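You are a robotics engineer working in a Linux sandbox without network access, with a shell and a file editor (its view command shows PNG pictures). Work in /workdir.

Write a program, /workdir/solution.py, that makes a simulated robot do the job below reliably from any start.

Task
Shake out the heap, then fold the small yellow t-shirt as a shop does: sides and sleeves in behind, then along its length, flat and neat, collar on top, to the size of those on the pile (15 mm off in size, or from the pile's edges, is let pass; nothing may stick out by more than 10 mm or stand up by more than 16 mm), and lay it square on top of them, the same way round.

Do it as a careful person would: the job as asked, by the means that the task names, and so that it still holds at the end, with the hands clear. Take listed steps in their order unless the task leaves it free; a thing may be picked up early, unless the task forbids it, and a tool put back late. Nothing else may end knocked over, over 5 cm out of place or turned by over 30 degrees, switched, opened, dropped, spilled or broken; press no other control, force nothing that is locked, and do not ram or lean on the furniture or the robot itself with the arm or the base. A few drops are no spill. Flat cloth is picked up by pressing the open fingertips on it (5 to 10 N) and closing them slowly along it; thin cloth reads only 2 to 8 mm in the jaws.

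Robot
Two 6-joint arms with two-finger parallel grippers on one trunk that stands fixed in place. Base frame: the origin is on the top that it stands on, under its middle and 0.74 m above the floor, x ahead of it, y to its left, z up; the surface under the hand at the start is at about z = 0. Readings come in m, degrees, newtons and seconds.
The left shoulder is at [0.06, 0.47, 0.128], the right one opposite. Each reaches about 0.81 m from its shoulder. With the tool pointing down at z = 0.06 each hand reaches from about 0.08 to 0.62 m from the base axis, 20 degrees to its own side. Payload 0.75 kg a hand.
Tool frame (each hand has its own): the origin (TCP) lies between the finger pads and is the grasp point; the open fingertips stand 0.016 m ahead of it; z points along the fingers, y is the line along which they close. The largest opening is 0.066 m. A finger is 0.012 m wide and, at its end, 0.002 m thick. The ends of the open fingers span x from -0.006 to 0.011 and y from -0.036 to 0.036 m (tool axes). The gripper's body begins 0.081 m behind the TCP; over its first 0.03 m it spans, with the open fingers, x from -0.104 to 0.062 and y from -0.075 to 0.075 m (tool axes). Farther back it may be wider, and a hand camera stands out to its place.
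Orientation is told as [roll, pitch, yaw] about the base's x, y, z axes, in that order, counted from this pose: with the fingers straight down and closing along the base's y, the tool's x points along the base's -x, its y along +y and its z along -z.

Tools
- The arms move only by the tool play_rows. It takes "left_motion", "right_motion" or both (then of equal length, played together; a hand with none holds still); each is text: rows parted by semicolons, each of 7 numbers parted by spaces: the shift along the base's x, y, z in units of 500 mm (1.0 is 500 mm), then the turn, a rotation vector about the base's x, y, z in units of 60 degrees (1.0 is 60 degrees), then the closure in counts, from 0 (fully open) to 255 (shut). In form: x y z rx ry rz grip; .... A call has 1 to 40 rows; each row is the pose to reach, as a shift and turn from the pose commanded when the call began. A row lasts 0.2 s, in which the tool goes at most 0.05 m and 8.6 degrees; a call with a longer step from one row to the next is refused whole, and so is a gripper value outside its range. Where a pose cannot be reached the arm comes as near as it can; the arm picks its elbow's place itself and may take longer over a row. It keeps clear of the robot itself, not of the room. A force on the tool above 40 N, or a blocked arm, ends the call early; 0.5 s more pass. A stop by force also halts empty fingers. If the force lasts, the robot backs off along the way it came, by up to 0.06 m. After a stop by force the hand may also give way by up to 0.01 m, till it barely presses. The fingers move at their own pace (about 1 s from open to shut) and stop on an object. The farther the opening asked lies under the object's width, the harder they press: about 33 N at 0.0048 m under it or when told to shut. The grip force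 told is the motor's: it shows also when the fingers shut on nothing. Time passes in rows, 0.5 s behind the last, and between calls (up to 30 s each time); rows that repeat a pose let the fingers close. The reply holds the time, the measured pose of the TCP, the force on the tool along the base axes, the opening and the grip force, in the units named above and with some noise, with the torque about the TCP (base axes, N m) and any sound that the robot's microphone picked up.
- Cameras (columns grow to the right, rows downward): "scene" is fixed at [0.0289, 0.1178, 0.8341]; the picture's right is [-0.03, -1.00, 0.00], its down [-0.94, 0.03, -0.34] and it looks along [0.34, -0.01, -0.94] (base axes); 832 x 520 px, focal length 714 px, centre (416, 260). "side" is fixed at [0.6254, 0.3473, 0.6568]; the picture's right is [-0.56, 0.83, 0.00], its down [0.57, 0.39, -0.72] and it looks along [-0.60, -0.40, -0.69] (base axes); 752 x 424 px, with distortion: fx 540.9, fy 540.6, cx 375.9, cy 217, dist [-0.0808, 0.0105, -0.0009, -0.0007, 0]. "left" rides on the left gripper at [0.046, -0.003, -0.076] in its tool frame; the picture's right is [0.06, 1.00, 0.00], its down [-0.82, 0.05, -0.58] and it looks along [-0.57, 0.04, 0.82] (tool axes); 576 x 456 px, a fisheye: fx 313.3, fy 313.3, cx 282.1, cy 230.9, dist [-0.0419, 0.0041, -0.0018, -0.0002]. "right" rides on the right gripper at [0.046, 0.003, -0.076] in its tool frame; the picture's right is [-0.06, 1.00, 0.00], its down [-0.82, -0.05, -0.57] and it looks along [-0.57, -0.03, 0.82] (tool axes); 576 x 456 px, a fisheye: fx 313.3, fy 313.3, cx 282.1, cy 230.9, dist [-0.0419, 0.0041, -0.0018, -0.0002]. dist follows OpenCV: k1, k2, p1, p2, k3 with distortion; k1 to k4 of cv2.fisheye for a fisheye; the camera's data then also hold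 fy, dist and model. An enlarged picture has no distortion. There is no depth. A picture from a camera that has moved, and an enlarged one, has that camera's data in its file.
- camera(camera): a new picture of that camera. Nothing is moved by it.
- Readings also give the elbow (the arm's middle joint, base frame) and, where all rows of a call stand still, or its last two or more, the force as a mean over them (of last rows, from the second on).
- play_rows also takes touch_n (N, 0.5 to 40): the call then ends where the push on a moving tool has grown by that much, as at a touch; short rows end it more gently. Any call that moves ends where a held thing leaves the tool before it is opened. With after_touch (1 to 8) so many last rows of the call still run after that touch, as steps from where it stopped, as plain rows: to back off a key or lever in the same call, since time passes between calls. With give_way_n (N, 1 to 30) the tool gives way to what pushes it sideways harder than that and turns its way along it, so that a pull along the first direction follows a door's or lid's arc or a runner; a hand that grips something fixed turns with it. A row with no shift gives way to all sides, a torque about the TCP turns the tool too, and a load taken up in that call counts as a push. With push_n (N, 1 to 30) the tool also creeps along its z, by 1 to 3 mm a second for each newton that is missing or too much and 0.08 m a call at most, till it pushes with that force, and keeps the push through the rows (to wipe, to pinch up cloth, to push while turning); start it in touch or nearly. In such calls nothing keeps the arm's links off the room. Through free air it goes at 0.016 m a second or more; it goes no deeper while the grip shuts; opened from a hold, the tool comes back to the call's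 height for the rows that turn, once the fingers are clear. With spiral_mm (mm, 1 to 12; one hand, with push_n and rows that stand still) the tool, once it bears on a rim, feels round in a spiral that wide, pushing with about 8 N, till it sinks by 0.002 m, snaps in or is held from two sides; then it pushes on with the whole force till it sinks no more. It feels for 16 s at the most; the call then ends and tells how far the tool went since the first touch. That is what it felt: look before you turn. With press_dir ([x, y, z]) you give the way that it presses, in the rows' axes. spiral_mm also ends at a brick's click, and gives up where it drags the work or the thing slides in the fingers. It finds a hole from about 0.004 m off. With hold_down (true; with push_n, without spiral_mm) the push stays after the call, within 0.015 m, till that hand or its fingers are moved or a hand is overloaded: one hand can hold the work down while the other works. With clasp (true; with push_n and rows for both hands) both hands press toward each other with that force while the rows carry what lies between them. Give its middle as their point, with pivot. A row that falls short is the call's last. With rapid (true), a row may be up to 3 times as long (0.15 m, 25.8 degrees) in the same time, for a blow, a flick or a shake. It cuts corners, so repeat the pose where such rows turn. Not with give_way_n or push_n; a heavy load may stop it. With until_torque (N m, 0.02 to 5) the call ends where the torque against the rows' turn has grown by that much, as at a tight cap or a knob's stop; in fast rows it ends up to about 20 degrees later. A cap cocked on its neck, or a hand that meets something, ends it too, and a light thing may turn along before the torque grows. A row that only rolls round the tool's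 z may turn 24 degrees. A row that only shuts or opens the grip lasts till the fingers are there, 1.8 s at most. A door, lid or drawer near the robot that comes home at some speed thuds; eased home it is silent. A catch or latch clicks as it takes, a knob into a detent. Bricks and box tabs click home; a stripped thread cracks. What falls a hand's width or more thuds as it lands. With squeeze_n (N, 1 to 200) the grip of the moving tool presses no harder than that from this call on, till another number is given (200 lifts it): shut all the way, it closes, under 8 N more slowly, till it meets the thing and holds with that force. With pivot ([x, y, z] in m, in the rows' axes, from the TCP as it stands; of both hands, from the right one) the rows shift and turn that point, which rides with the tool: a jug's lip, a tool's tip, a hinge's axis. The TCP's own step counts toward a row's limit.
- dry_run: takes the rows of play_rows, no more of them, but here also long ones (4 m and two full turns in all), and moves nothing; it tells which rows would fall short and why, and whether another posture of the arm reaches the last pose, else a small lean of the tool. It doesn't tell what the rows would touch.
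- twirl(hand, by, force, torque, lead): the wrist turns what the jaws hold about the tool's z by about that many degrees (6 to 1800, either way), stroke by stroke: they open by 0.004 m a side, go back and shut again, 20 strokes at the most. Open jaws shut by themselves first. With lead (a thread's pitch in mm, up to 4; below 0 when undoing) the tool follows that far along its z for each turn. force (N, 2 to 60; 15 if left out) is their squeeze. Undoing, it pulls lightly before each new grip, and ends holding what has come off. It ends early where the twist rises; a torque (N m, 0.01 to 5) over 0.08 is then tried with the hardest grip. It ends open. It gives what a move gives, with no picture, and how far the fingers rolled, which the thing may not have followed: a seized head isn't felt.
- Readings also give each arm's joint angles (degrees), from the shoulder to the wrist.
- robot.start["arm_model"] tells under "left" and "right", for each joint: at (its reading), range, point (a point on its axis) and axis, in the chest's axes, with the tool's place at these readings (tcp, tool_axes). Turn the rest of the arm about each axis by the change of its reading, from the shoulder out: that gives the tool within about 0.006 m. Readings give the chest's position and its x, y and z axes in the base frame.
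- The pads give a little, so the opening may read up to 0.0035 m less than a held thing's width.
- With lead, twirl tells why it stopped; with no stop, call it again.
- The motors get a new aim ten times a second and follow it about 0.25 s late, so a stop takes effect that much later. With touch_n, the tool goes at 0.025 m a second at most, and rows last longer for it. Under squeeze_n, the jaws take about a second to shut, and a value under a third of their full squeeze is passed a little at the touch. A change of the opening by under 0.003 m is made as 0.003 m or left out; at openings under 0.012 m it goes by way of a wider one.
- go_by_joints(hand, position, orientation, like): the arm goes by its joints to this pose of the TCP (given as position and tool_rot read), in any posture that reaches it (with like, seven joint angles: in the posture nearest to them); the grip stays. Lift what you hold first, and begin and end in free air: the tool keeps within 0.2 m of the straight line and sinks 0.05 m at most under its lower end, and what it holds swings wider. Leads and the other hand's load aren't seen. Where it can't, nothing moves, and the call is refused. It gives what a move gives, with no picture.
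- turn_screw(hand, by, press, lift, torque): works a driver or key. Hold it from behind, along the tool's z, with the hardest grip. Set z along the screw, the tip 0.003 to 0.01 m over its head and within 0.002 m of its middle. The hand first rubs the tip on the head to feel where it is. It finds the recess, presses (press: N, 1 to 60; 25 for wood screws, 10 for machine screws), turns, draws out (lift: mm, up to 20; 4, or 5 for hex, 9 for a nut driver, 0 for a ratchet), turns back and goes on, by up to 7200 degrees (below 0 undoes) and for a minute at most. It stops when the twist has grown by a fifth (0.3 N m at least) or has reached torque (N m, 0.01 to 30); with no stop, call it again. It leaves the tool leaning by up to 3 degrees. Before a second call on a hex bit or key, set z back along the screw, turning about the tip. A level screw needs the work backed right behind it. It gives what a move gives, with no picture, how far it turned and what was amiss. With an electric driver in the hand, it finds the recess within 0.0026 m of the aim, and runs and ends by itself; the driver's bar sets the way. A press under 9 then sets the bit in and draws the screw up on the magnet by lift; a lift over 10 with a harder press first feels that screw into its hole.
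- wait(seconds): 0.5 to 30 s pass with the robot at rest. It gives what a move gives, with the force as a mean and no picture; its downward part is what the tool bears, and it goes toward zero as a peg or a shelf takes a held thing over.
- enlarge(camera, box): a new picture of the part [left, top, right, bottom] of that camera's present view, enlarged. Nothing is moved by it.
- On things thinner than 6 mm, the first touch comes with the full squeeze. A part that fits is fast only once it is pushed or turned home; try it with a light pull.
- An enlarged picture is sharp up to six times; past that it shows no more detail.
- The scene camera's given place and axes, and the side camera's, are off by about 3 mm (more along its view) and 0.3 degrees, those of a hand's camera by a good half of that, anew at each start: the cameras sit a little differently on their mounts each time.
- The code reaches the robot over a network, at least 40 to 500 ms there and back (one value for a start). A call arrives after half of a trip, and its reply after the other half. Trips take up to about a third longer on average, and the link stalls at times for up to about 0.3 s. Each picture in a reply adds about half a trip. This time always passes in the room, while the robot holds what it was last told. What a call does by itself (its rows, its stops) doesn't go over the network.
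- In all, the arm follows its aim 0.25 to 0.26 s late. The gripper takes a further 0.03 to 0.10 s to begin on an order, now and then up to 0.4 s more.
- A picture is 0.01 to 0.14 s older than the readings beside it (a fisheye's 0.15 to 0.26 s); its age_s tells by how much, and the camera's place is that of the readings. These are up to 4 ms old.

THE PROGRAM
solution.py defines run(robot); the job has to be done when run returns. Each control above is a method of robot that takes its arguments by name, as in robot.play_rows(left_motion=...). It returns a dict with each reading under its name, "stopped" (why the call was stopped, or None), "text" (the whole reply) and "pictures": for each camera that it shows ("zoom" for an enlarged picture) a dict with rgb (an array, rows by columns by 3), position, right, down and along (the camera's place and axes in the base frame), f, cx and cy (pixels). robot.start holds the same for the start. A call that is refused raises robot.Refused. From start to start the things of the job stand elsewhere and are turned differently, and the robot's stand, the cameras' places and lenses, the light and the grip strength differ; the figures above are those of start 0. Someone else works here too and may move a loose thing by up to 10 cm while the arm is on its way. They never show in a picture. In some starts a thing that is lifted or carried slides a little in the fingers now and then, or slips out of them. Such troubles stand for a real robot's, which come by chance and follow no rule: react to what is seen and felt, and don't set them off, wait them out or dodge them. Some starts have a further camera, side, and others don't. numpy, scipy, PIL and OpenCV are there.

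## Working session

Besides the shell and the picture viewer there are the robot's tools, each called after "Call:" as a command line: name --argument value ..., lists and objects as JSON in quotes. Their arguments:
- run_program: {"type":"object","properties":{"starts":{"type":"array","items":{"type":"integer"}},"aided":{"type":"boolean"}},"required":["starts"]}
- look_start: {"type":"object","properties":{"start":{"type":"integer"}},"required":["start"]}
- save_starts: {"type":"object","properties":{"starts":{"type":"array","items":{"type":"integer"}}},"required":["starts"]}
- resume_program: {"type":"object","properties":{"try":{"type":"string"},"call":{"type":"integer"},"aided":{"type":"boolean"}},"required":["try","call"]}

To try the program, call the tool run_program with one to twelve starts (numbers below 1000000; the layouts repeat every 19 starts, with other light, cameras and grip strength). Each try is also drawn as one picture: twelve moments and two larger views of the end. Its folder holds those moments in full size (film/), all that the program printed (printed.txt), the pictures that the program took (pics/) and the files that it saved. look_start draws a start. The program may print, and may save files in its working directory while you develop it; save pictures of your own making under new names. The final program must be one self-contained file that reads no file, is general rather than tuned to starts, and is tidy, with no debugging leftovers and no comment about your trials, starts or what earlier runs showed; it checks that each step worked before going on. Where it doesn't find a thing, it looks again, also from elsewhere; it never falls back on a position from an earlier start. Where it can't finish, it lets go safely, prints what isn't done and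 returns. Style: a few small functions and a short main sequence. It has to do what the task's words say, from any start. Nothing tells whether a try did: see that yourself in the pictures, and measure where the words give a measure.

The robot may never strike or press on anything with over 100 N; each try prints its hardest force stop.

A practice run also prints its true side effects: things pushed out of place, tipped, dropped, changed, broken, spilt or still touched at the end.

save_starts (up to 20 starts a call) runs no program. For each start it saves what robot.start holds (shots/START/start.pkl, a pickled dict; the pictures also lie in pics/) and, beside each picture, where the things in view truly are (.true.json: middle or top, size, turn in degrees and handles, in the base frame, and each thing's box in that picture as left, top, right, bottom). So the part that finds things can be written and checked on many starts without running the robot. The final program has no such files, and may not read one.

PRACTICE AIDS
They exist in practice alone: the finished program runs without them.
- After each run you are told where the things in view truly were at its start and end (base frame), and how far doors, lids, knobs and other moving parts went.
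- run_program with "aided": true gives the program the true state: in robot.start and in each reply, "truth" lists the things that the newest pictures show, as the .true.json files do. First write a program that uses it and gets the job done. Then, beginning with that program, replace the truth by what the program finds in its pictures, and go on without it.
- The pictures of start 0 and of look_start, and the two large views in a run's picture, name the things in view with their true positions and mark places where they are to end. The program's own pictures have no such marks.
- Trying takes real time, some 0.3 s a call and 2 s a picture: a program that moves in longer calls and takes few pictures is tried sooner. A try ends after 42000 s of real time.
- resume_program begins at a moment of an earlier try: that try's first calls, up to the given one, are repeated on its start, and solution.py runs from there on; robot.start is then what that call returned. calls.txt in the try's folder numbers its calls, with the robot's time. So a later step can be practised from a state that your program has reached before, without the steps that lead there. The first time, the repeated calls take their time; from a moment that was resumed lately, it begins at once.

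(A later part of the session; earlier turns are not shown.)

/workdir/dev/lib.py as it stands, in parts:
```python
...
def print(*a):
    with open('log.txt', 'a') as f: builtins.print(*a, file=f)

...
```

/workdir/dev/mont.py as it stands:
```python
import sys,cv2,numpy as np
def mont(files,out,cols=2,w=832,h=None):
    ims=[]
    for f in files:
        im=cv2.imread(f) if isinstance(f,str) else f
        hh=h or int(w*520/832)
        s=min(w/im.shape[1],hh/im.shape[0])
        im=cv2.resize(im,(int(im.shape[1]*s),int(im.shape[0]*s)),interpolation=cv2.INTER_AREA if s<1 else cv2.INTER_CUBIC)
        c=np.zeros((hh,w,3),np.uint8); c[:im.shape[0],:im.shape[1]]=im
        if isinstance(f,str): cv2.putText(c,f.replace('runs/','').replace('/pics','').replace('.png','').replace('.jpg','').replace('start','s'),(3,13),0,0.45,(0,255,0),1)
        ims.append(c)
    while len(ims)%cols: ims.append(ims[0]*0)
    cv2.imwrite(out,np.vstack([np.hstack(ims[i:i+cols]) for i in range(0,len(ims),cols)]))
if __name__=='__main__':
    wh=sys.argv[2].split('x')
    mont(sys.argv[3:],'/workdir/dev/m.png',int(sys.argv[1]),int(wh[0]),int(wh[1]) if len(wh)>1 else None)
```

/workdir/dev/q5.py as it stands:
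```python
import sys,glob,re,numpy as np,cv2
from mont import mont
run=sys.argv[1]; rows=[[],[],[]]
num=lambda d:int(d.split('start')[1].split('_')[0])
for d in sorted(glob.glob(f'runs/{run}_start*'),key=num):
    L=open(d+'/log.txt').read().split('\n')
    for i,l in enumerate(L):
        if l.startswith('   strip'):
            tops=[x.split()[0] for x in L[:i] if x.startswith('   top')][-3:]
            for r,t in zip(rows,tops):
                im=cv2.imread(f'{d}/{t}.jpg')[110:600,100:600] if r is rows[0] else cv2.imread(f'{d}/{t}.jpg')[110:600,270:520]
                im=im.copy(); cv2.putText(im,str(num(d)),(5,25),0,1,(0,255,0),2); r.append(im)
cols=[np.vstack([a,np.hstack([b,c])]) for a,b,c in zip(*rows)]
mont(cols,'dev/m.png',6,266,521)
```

View /workdir/dev/m.png

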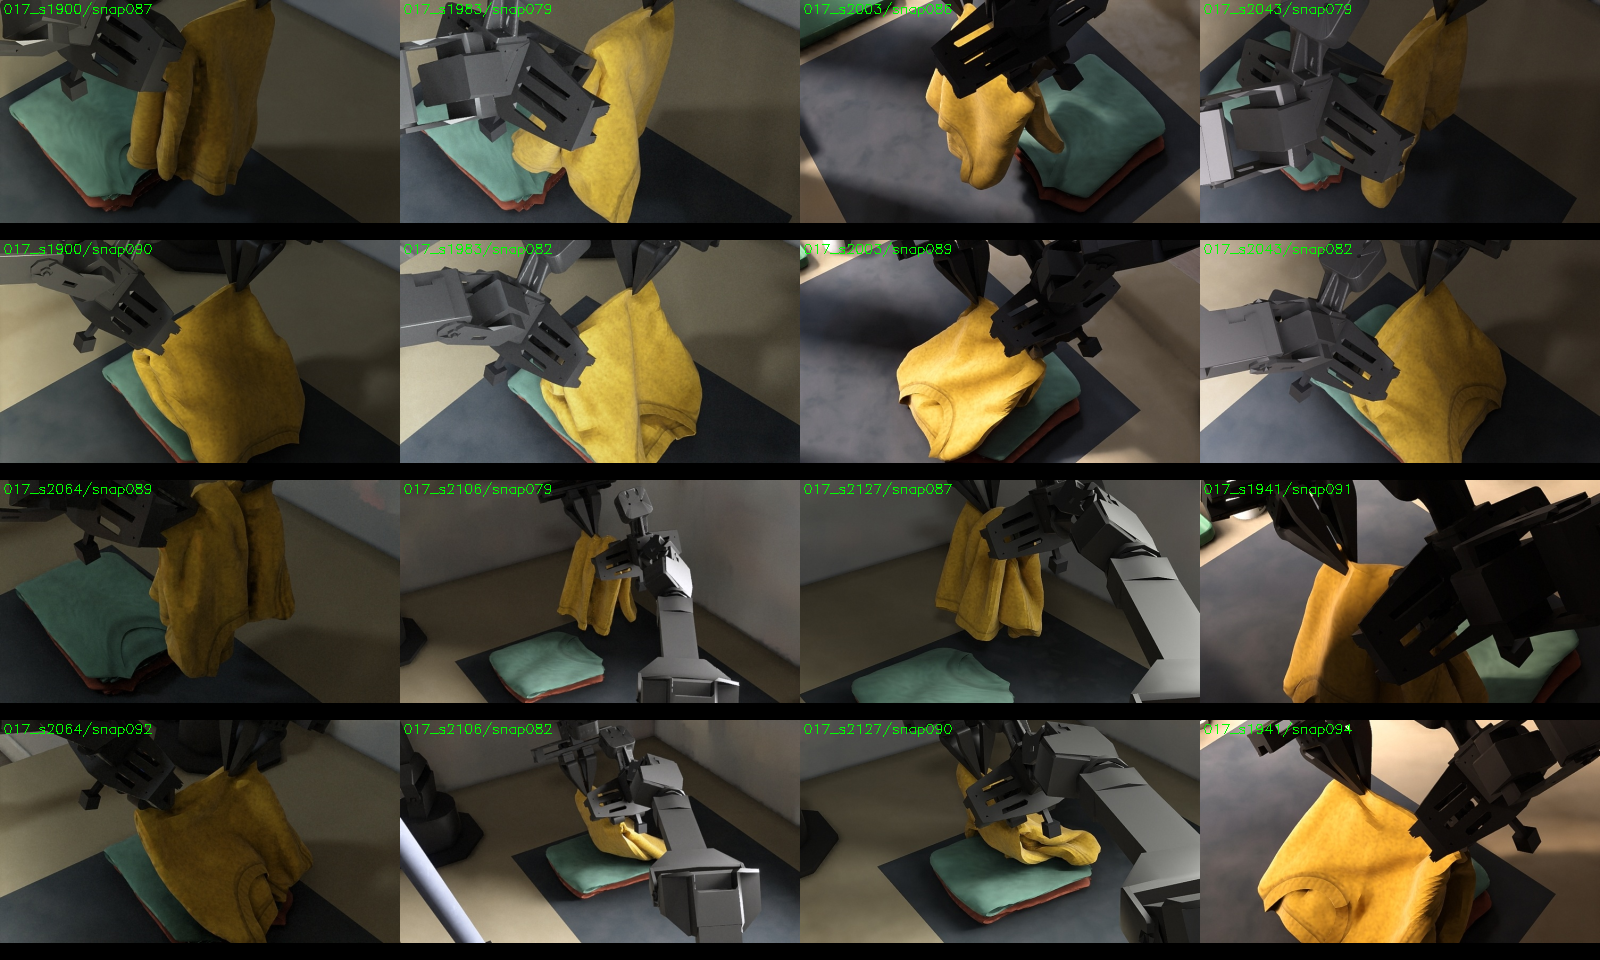

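```bash
cd /workdir
python3 - <<'E'
import sys,glob,re,numpy as np,json
for s in (1900,1983,2003,2043,2064,2106,2127,1941,1961,521):
    L=open(f'runs/017_start{s}/log.txt').read().split('\n')
    i=[k for k,l in enumerate(L) if 'FACE' in l][-1]; j=[k for k,l in enumerate(L) if l.startswith('   strip ')][0]
    fr=json.loads(L[i].split()[-1]); necks=[json.loads(l.split('neck ')[1].split()[0]) for l in L[:j] if l.startswith('   truth')][-3:]
    edge=[json.loads(l.split()[-1]) for l in L if l.startswith('   edge')][0]
    st=json.loads(L[j].split()[1]); pr=json.loads(L[j+1].split()[1])
    e1=edge[1]-0.085
    y=lambda u:st[1]+u+np.radians(st[2])*0.15
    w=[re.findall(r' w([\d.]+)',l) for l in L[i:j] if 'fold_sides/fold_side/pinch' in l]
    print(s,L[i].split()[1],'neck-fit',round(1e3*(necks[0][1]-fr[1])),'| neck1',round(1e3*necks[1][1]),'edge1',round(e1*1e3),round(edge[2],1),'| neck2',round(1e3*necks[2][1]),'right',round(1e3*y(pr[0][1])),'left',round(1e3*y(pr[0][0])),'cmd',round(1e3*(edge[1]+.082)),w)
E
python3 dev/q5.py 017
```

```text
1900 False neck-fit -7 | neck1 -16 edge1 -86 -1.4 | neck2 0 right -69 left 100 cmd 81 [['3.6', '3.3'], ['3.3', '5.3']]
1983 True neck-fit -5 | neck1 1 edge1 -75 0.9 | neck2 0 right -70 left 93 cmd 92 [['3.6', '2.0'], ['3.6', '4.4']]
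2003 True neck-fit 3 | neck1 10 edge1 -83 0.4 | neck2 8 right -81 left 78 cmd 84 [['3.7', '2.0'], ['3.7', '2.4']]
2043 True neck-fit 2 | neck1 5 edge1 -78 1.8 | neck2 5 right -79 left 76 cmd 89 [['3.4', '4.7'], ['3.7', '4.0']]
2064 True neck-fit -5 | neck1 -3 edge1 -77 -1.1 | neck2 2 right -77 left 112 cmd 90 [['3.2', '4.3'], ['3.2', '4.0']]
2106 True neck-fit -2 | neck1 1 edge1 -75 0.4 | neck2 1 right -75 left 93 cmd 92 [['4.0', '2.2'], ['4.0', '5.0']]
2127 True neck-fit 9 | neck1 10 edge1 -83 -1.2 | neck2 17 right -94 left 99 cmd 84 [['4.4', '6.7'], ['7.0', '3.3']]
1941 True neck-fit -5 | neck1 4 edge1 -70 0.6 | neck2 -2 right -66 left 101 cmd 97 [['6.3', '1.8'], ['5.9', '2.1']]
1961 True neck-fit -6 | neck1 -9 edge1 -69 0.9 | neck2 -4 right -70 left 116 cmd 98 [['3.5', '4.3'], ['4.5', '3.2']]
521 True neck-fit -4 | neck1 7 edge1 -77 0.7 | neck2 13 right -74 left 104 cmd 90 [['3.7', '1.9'], ['3.2', '3.2']]
```

View /workdir/dev/m.png

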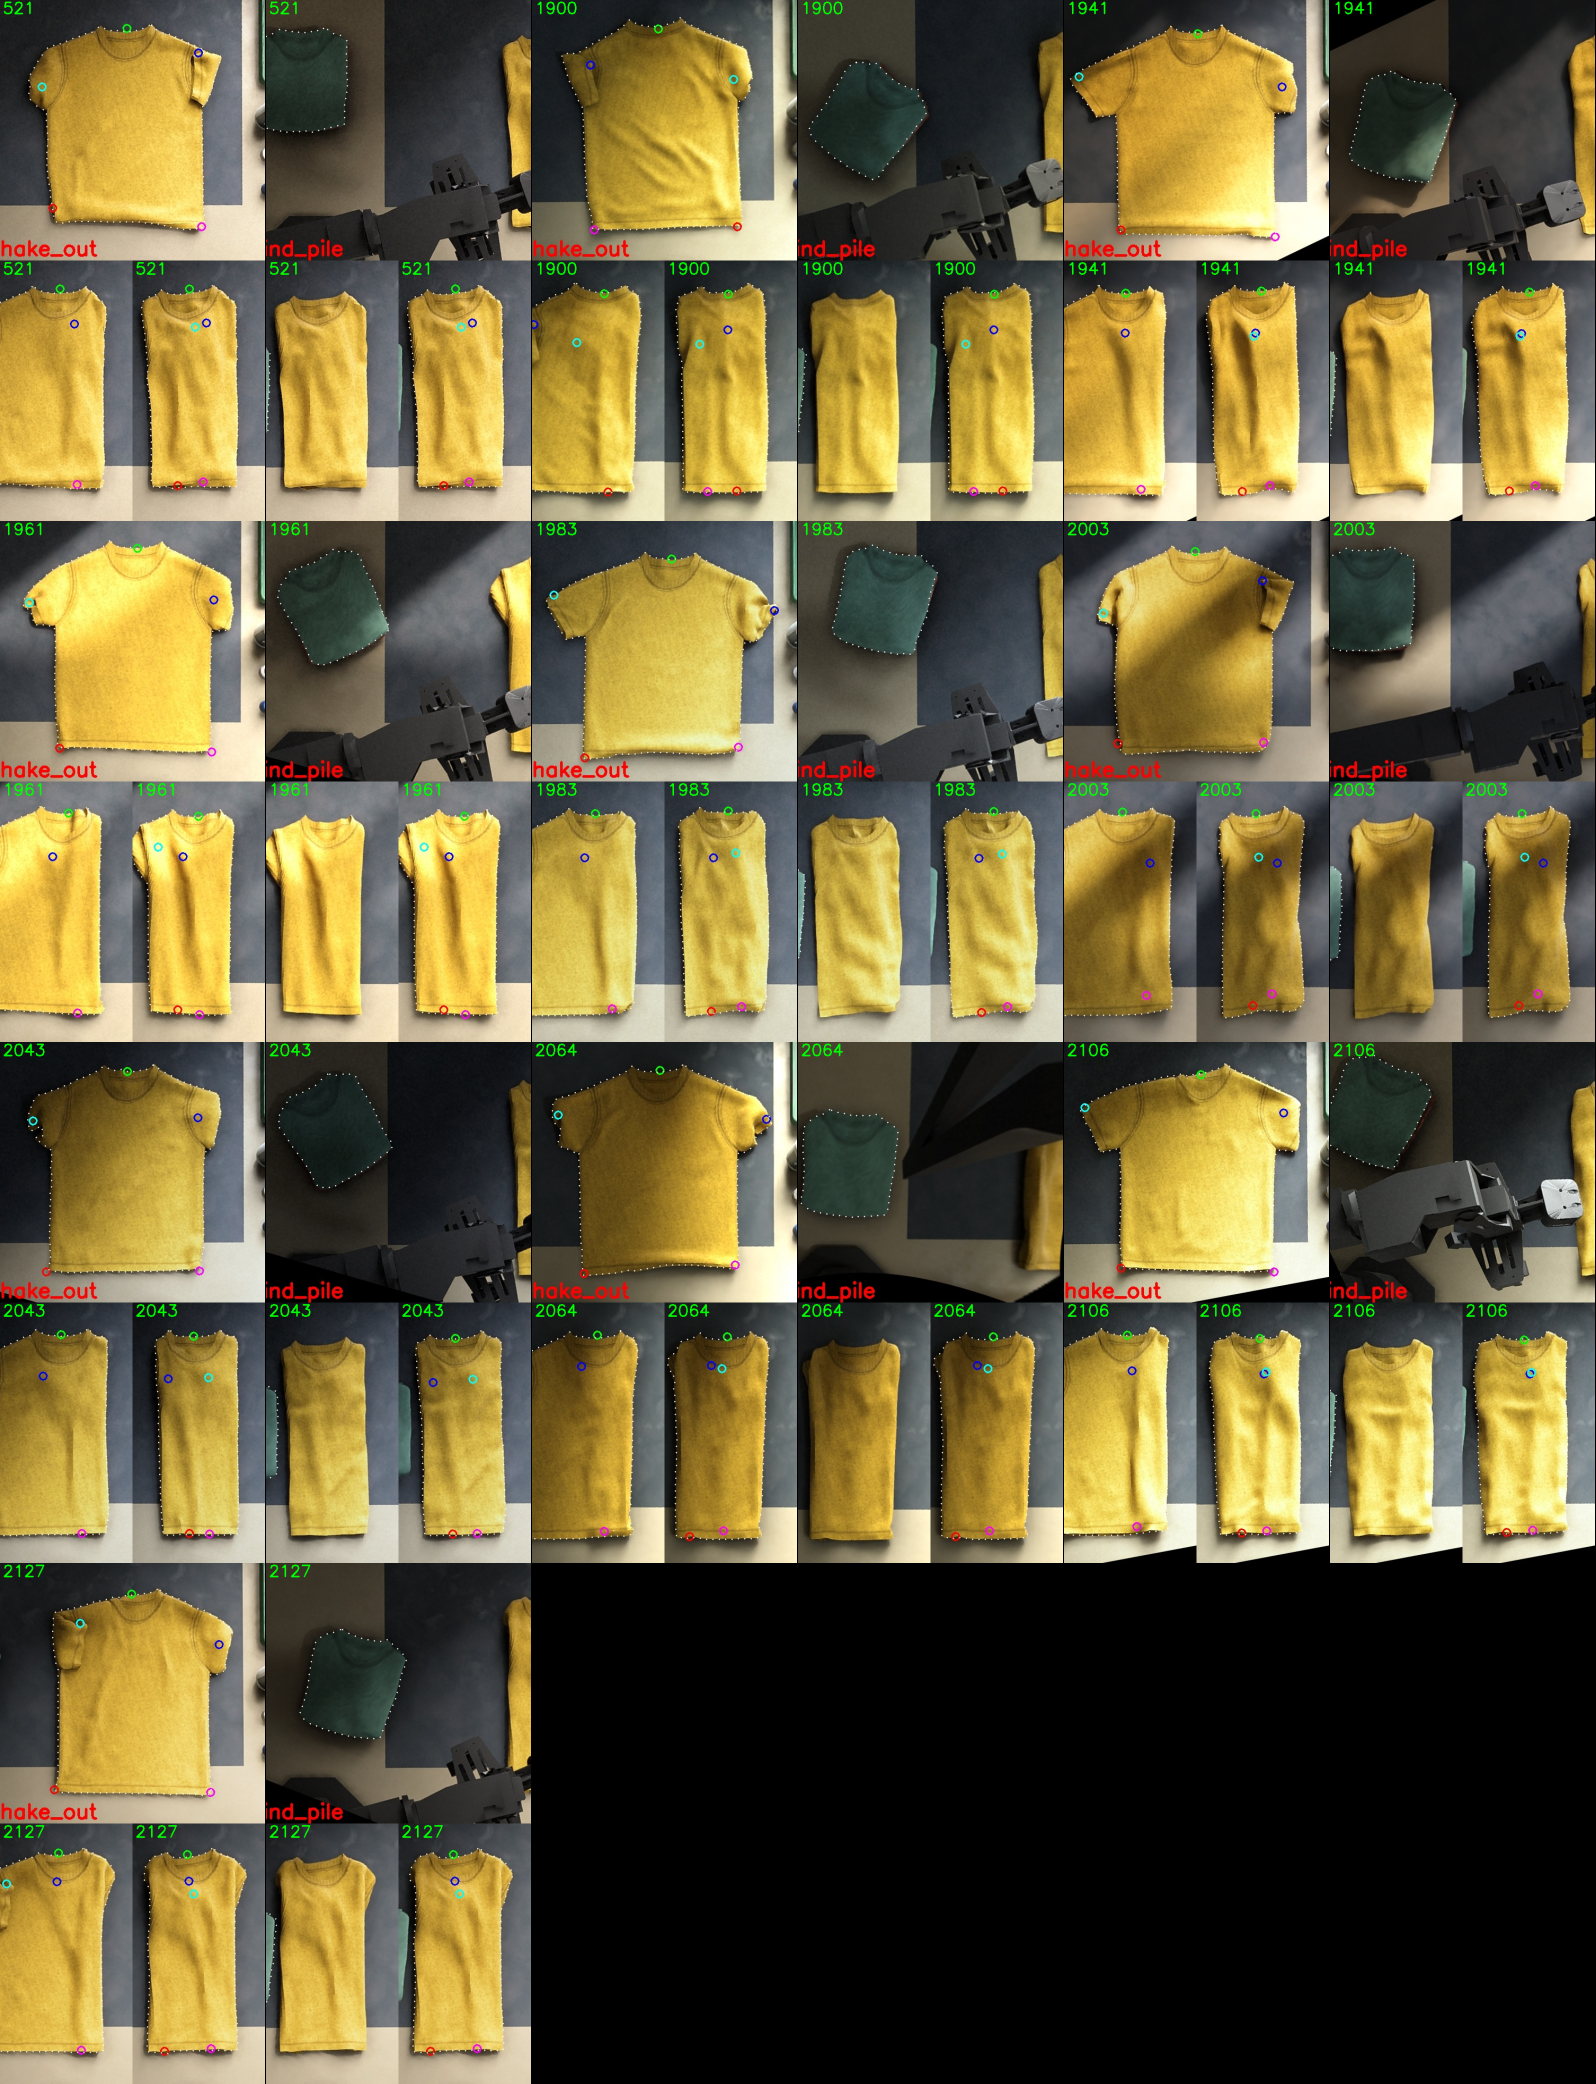

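```bash
cd /workdir; for d in runs/015_start*; do if grep -q push_pile $d/log.txt; then echo "== $d"; grep -E 'push_pile|^   (truepile|pile|home|MISHAP)' $d/log.txt | sed 's/BOX.*//; s/0\././g; s/return_pile.//' | awk '/truepile/{if($0==p)next;p=$0}1' | cut -c1-110; fi; done | grep -v '^   pile scene.*1.0,1.0,1.0'; grep -A8 -E 'fold_onto/pinch' runs/017_start1961/log.txt | cut -c1-150 | tail -12
```

```text
== runs/015_start17
   truepile [.347,.374,23.0] under [.006,.009]
   pile scene [.35,.366,23.471] [1.0,.667,.643] .024
   pile left [.338,.358,24.165] [1.0,1.0,1.0] .03
   truepile [.346,.203,.0] under [.007,.006]
   truepile [.346,.203,.0] under [.007,.006] 
#180 422.7s/3866 push_pile | l [351,87,12] e[-2,0,-3] F[0,0,3] w66.1
#181 427.8s/3898 push_pile | l [383,258,170] e[-2,2,-16] F[1,-1,-3] w66.1
   truepile [.32,.366,34.0] under [.001,.0] 
   pile scene [.315,.353,-59.989] [.833,.958,.357] .023
   pile left [.319,.344,-54.364] [1.0,.625,.714] .034
   home [.319,.344,-54.364] [.338,.358,24.165]
== runs/015_start460
   truepile [.398,.424,26.0] under [.005,.008]
   truepile [.337,.183,3.0] under [.006,.006]
   truepile [.337,.183,3.0] under [.006,.006] 
#113 21.8s/1998 push_pile | l [210,174,12] e[-1,1,0] F[0,-1,2] w65.7
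#114 215.0s/2040 push_pile | l [334,182,170] e[-2,1,-14] F[1,-1,-4] w65.7
#115 219.7s/2043 push_pile | l [460,74,12] e[-3,4,-5] F[-6,6,5] w65.7
#116 225.5s/2116 push_pile | l [442,324,170] e[-4,1,-15] F[1,0,-4] w65.7
   truepile [.392,.43,33.0] under [-.001,-.002] 
   pile scene [.388,.433,32.885] [1.0,1.0,.929] .032
   home [.388,.433,32.885] [.395,.424,25.302]
== runs/015_start480
   truepile [.328,.386,25.0] under [.006,.008]
   truepile [.334,.187,4.0] under [.006,.007]
   truepile [.334,.187,4.0] under [.006,.007] 
#166 353.6s/3575 push_pile | l [212,175,12] e[0,1,-1] F[0,-1,3] w65.5
#167 357.1s/3594 push_pile | l [261,178,170] e[-1,3,-12] F[1,0,-4] w65.5
#168 361.8s/3598 push_pile | l [388,72,12] e[-2,1,-3] F[1,-2,3] w65.5
#169 367.3s/3631 push_pile | l [375,286,170] e[-1,0,-14] F[0,0,-3] w65.5
   truepile [.308,.386,35.0] under [.001,.001] 
   pile scene [.312,.392,39.961] [1.0,.208,.5] .037
   pile left [.31,.392,38.35] [1.0,.167,.714] .037
   pile left [.31,.393,37.946] [1.0,.125,.714] .037
   MISHAP the pile is not to be found
== runs/015_start500
   truepile [.3,.453,-13.0] under [.004,.005]
   pile scene [.294,.447,-11.209] [1.0,.917,.357] .026
   pile left [.281,.43,-12.204] [1.0,1.0,1.0] .029
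   truepile [.344,.204,.0] under [.006,.006]
   truepile [.344,.204,.0] under [.006,.006] 
#158 324.9s/3215 push_pile | l [341,82,12] e[-1,-1,-3] F[1,-2,2] w65.5
#159 33.8s/3301 push_pile | l [258,322,170] e[-2,2,-9] F[1,-1,-5] w65.5
   truepile [.35,.413,-22.0] under [.004,-.006] 
   pile scene [.35,.383,-25.343] [.944,.417,.143] .039
   pile left [.33,.394,-24.18] [.917,.542,.714] .035
   home [.33,.394,-24.18] [.281,.43,-12.204]
== runs/015_start521
   truepile [.417,.48,1.0] under [.006,.005]
   truepile [.343,.219,1.0] under [.007,.006]
   truepile [.343,.219,1.0] under [.007,.006] 
#115 201.1s/1925 push_pile | l [215,218,12] e[0,0,-1] F[0,-1,4] w66.0
#116 204.9s/1955 push_pile | l [295,219,170] e[-1,3,-13] F[1,-1,-3] w66.0
#117 209.5s/1969 push_pile | l [415,105,12] e[-3,0,-6] F[-6,7,1] w66.0
#118 215.5s/2067 push_pile | l [413,372,170] e[-2,1,-15] F[1,-1,-4] w66.0
   truepile [.412,.501,5.0] under [.005,-.004] 
   pile scene [.413,.477,-3.47] [.917,.667,.857] .035
   home [.413,.477,-3.47] [.411,.482,1.113]
== runs/015_start582
   MISHAP stopped in row 3 (left hand): the held thing left the tool; the commanded pose is now the measured o
   truepile [.322,.454,-5.0] under [.005,.004]
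   pile scene [.329,.463,-4.056] [1.0,1.0,.571] .029
   truepile [.326,.218,-3.0] under [.006,.006]
   truepile [.306,.214,-1.0] under [.004,.006] 
#124 225.5s/2042 push_pile | l [327,108,12] e[-2,1,-1] F[1,-2,3] w66.1
#125 231.3s/2162 push_pile | l [321,353,170] e[-2,1,-9] F[0,0,-4] w66.1
   truepile [.269,.489,9.0] under [.006,.0] 
   pile scene [.302,.506,96.866] [.75,.667,.357] .034
   pile left [.291,.478,-89.68] [.75,.667,.5] .036
   pile left [.283,.483,-83.225] [.75,.708,.5] .035
   MISHAP the pile is not to be found
== runs/015_start603
   truepile [.318,.465,-12.0] under [.003,.005]
   truepile [.333,.206,1.0] under [.006,.006]
   truepile [.333,.206,1.0] under [.006,.006] 
#249 519.1s/4220 push_pile | l [331,81,12] e[0,1,-2] F[1,-2,2] w65.8
#250 525.2s/4248 push_pile | l [291,350,170] e[-1,2,-8] F[1,0,-3] w65.8
   truepile [.344,.46,-7.0] under [.005,.003] 
   pile scene [.372,.446,8.869] [1.0,.5,.786] .037
   home [.372,.446,8.869] [.314,.458,-12.132]
== runs/015_start680
   truepile [.385,.462,-15.0] under [.003,.005]
   truepile [.337,.189,1.0] under [.006,.006]
   truepile [.337,.189,1.0] under [.006,.006] 
#168 351.8s/3594 push_pile | l [338,77,12] e[-3,1,-4] F[1,-1,2] w65.8
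#169 358.1s/3654 push_pile | l [355,361,170] e[-4,2,-11] F[1,-1,-3] w65.8
   truepile [.38,.484,-7.0] under [.005,-.005] 
   pile scene [.376,.489,87.581] [1.0,.5,.357] .036
   pile left [.376,.466,-8.886] [1.0,.958,1.0] .031
   home [.376,.466,-8.886] [.384,.467,-15.21]
== runs/015_start77009
   truepile [.373,.451,-13.0] under [.003,.004]
   truepile [.33,.168,.0] under [.006,.006]
   truepile [.33,.168,.0] under [.006,.006] 
#146 29.5s/2805 push_pile | l [329,50,12] e[-4,3,-6] F[-5,9,1] w66.0
#147 296.9s/2890 push_pile | l [350,341,170] e[0,1,-12] F[0,0,-4] w66.0
   truepile [.36,.462,-1.0] under [.005,-.003] 
   pile scene [.335,.446,-98.794] [.972,.583,.643] .034
   home [.335,.446,-98.794] [.374,.448,-12.246]
#82 169.2s/1408 fold_onto/pinch | l [311,92,3] e[0,3,1] F[-1,4,13] w41.3 | r [309,-32,3] e[1,1,4] F[0,0,10] w42.3
#83 175.2s/1497 fold_onto/pinch | l [311,92,3] e[2,4,0] F[2,1,11] w0.0 | r [309,-32,3] e[1,3,4] F[-2,-1,12] w6.3
#84 177.0s/1527 fold_onto/pinch | l [311,92,48] e[-5,7,-16] F[2,-2,-3] w49.5
#85 178.3s/1550 fold_onto/pinch | l [311,92,3] e[-2,3,1] F[-2,3,15] w48.8
#86 180.1s/1581 fold_onto/pinch | l [311,92,3] e[2,5,1] F[1,-2,4] w0.0
#87 181.9s/1610 fold_onto/pinch | l [311,92,48] e[-5,8,-15] F[0,1,-5] w58.0
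#88 183.3s/1627 fold_onto/pinch | l [311,92,3] e[-2,5,1] F[-2,3,12] w57.5
#89 185.3s/1653 fold_onto/pinch | l [311,92,3] e[4,6,1] F[0,3,10] w0.0
#90 187.3s/1679 fold_onto/pinch | l [311,92,48] e[-6,9,-17] F[2,-2,-4] w58.5
#91 188.6s/1695 fold_onto/pinch | l [311,92,3] e[-2,4,1] F[-3,4,16] w57.5
   MISHAP the fingers caught no cloth
```

```bash
cd /workdir; ls; ls dev; wc -l dev/core.py dev/job.py dev/dbg.py dev/v4.py
```

```text
dev
pics
runs
shots
solution.py
start0
core.py
core_013.py
core_015.py
core_v1.py
dbg.py
e1.py
e2.py
e3.py
e4.py
e5.py
e6.py
e7.py
e8.py
f6.py
fake.py
job.py
job_013.py
job_015.py
job_015b.py
k1.py
k2.py
lib.py
m.png
m0.png
m1.png
m2.png
mont.py
q1.py
q10.py
q2.py
q3.py
q4.py
q5.py
q6.py
q7.py
q8.py
q9.py
t1.py
t2.py
t3.py
t4.py
t5.py
t6.py
t7.py
tops.py
util.py
v1.py
v2.py
v3.py
v4.py
  326 dev/core.py
  253 dev/job.py
   90 dev/dbg.py
  112 dev/v4.py
  781 total
```

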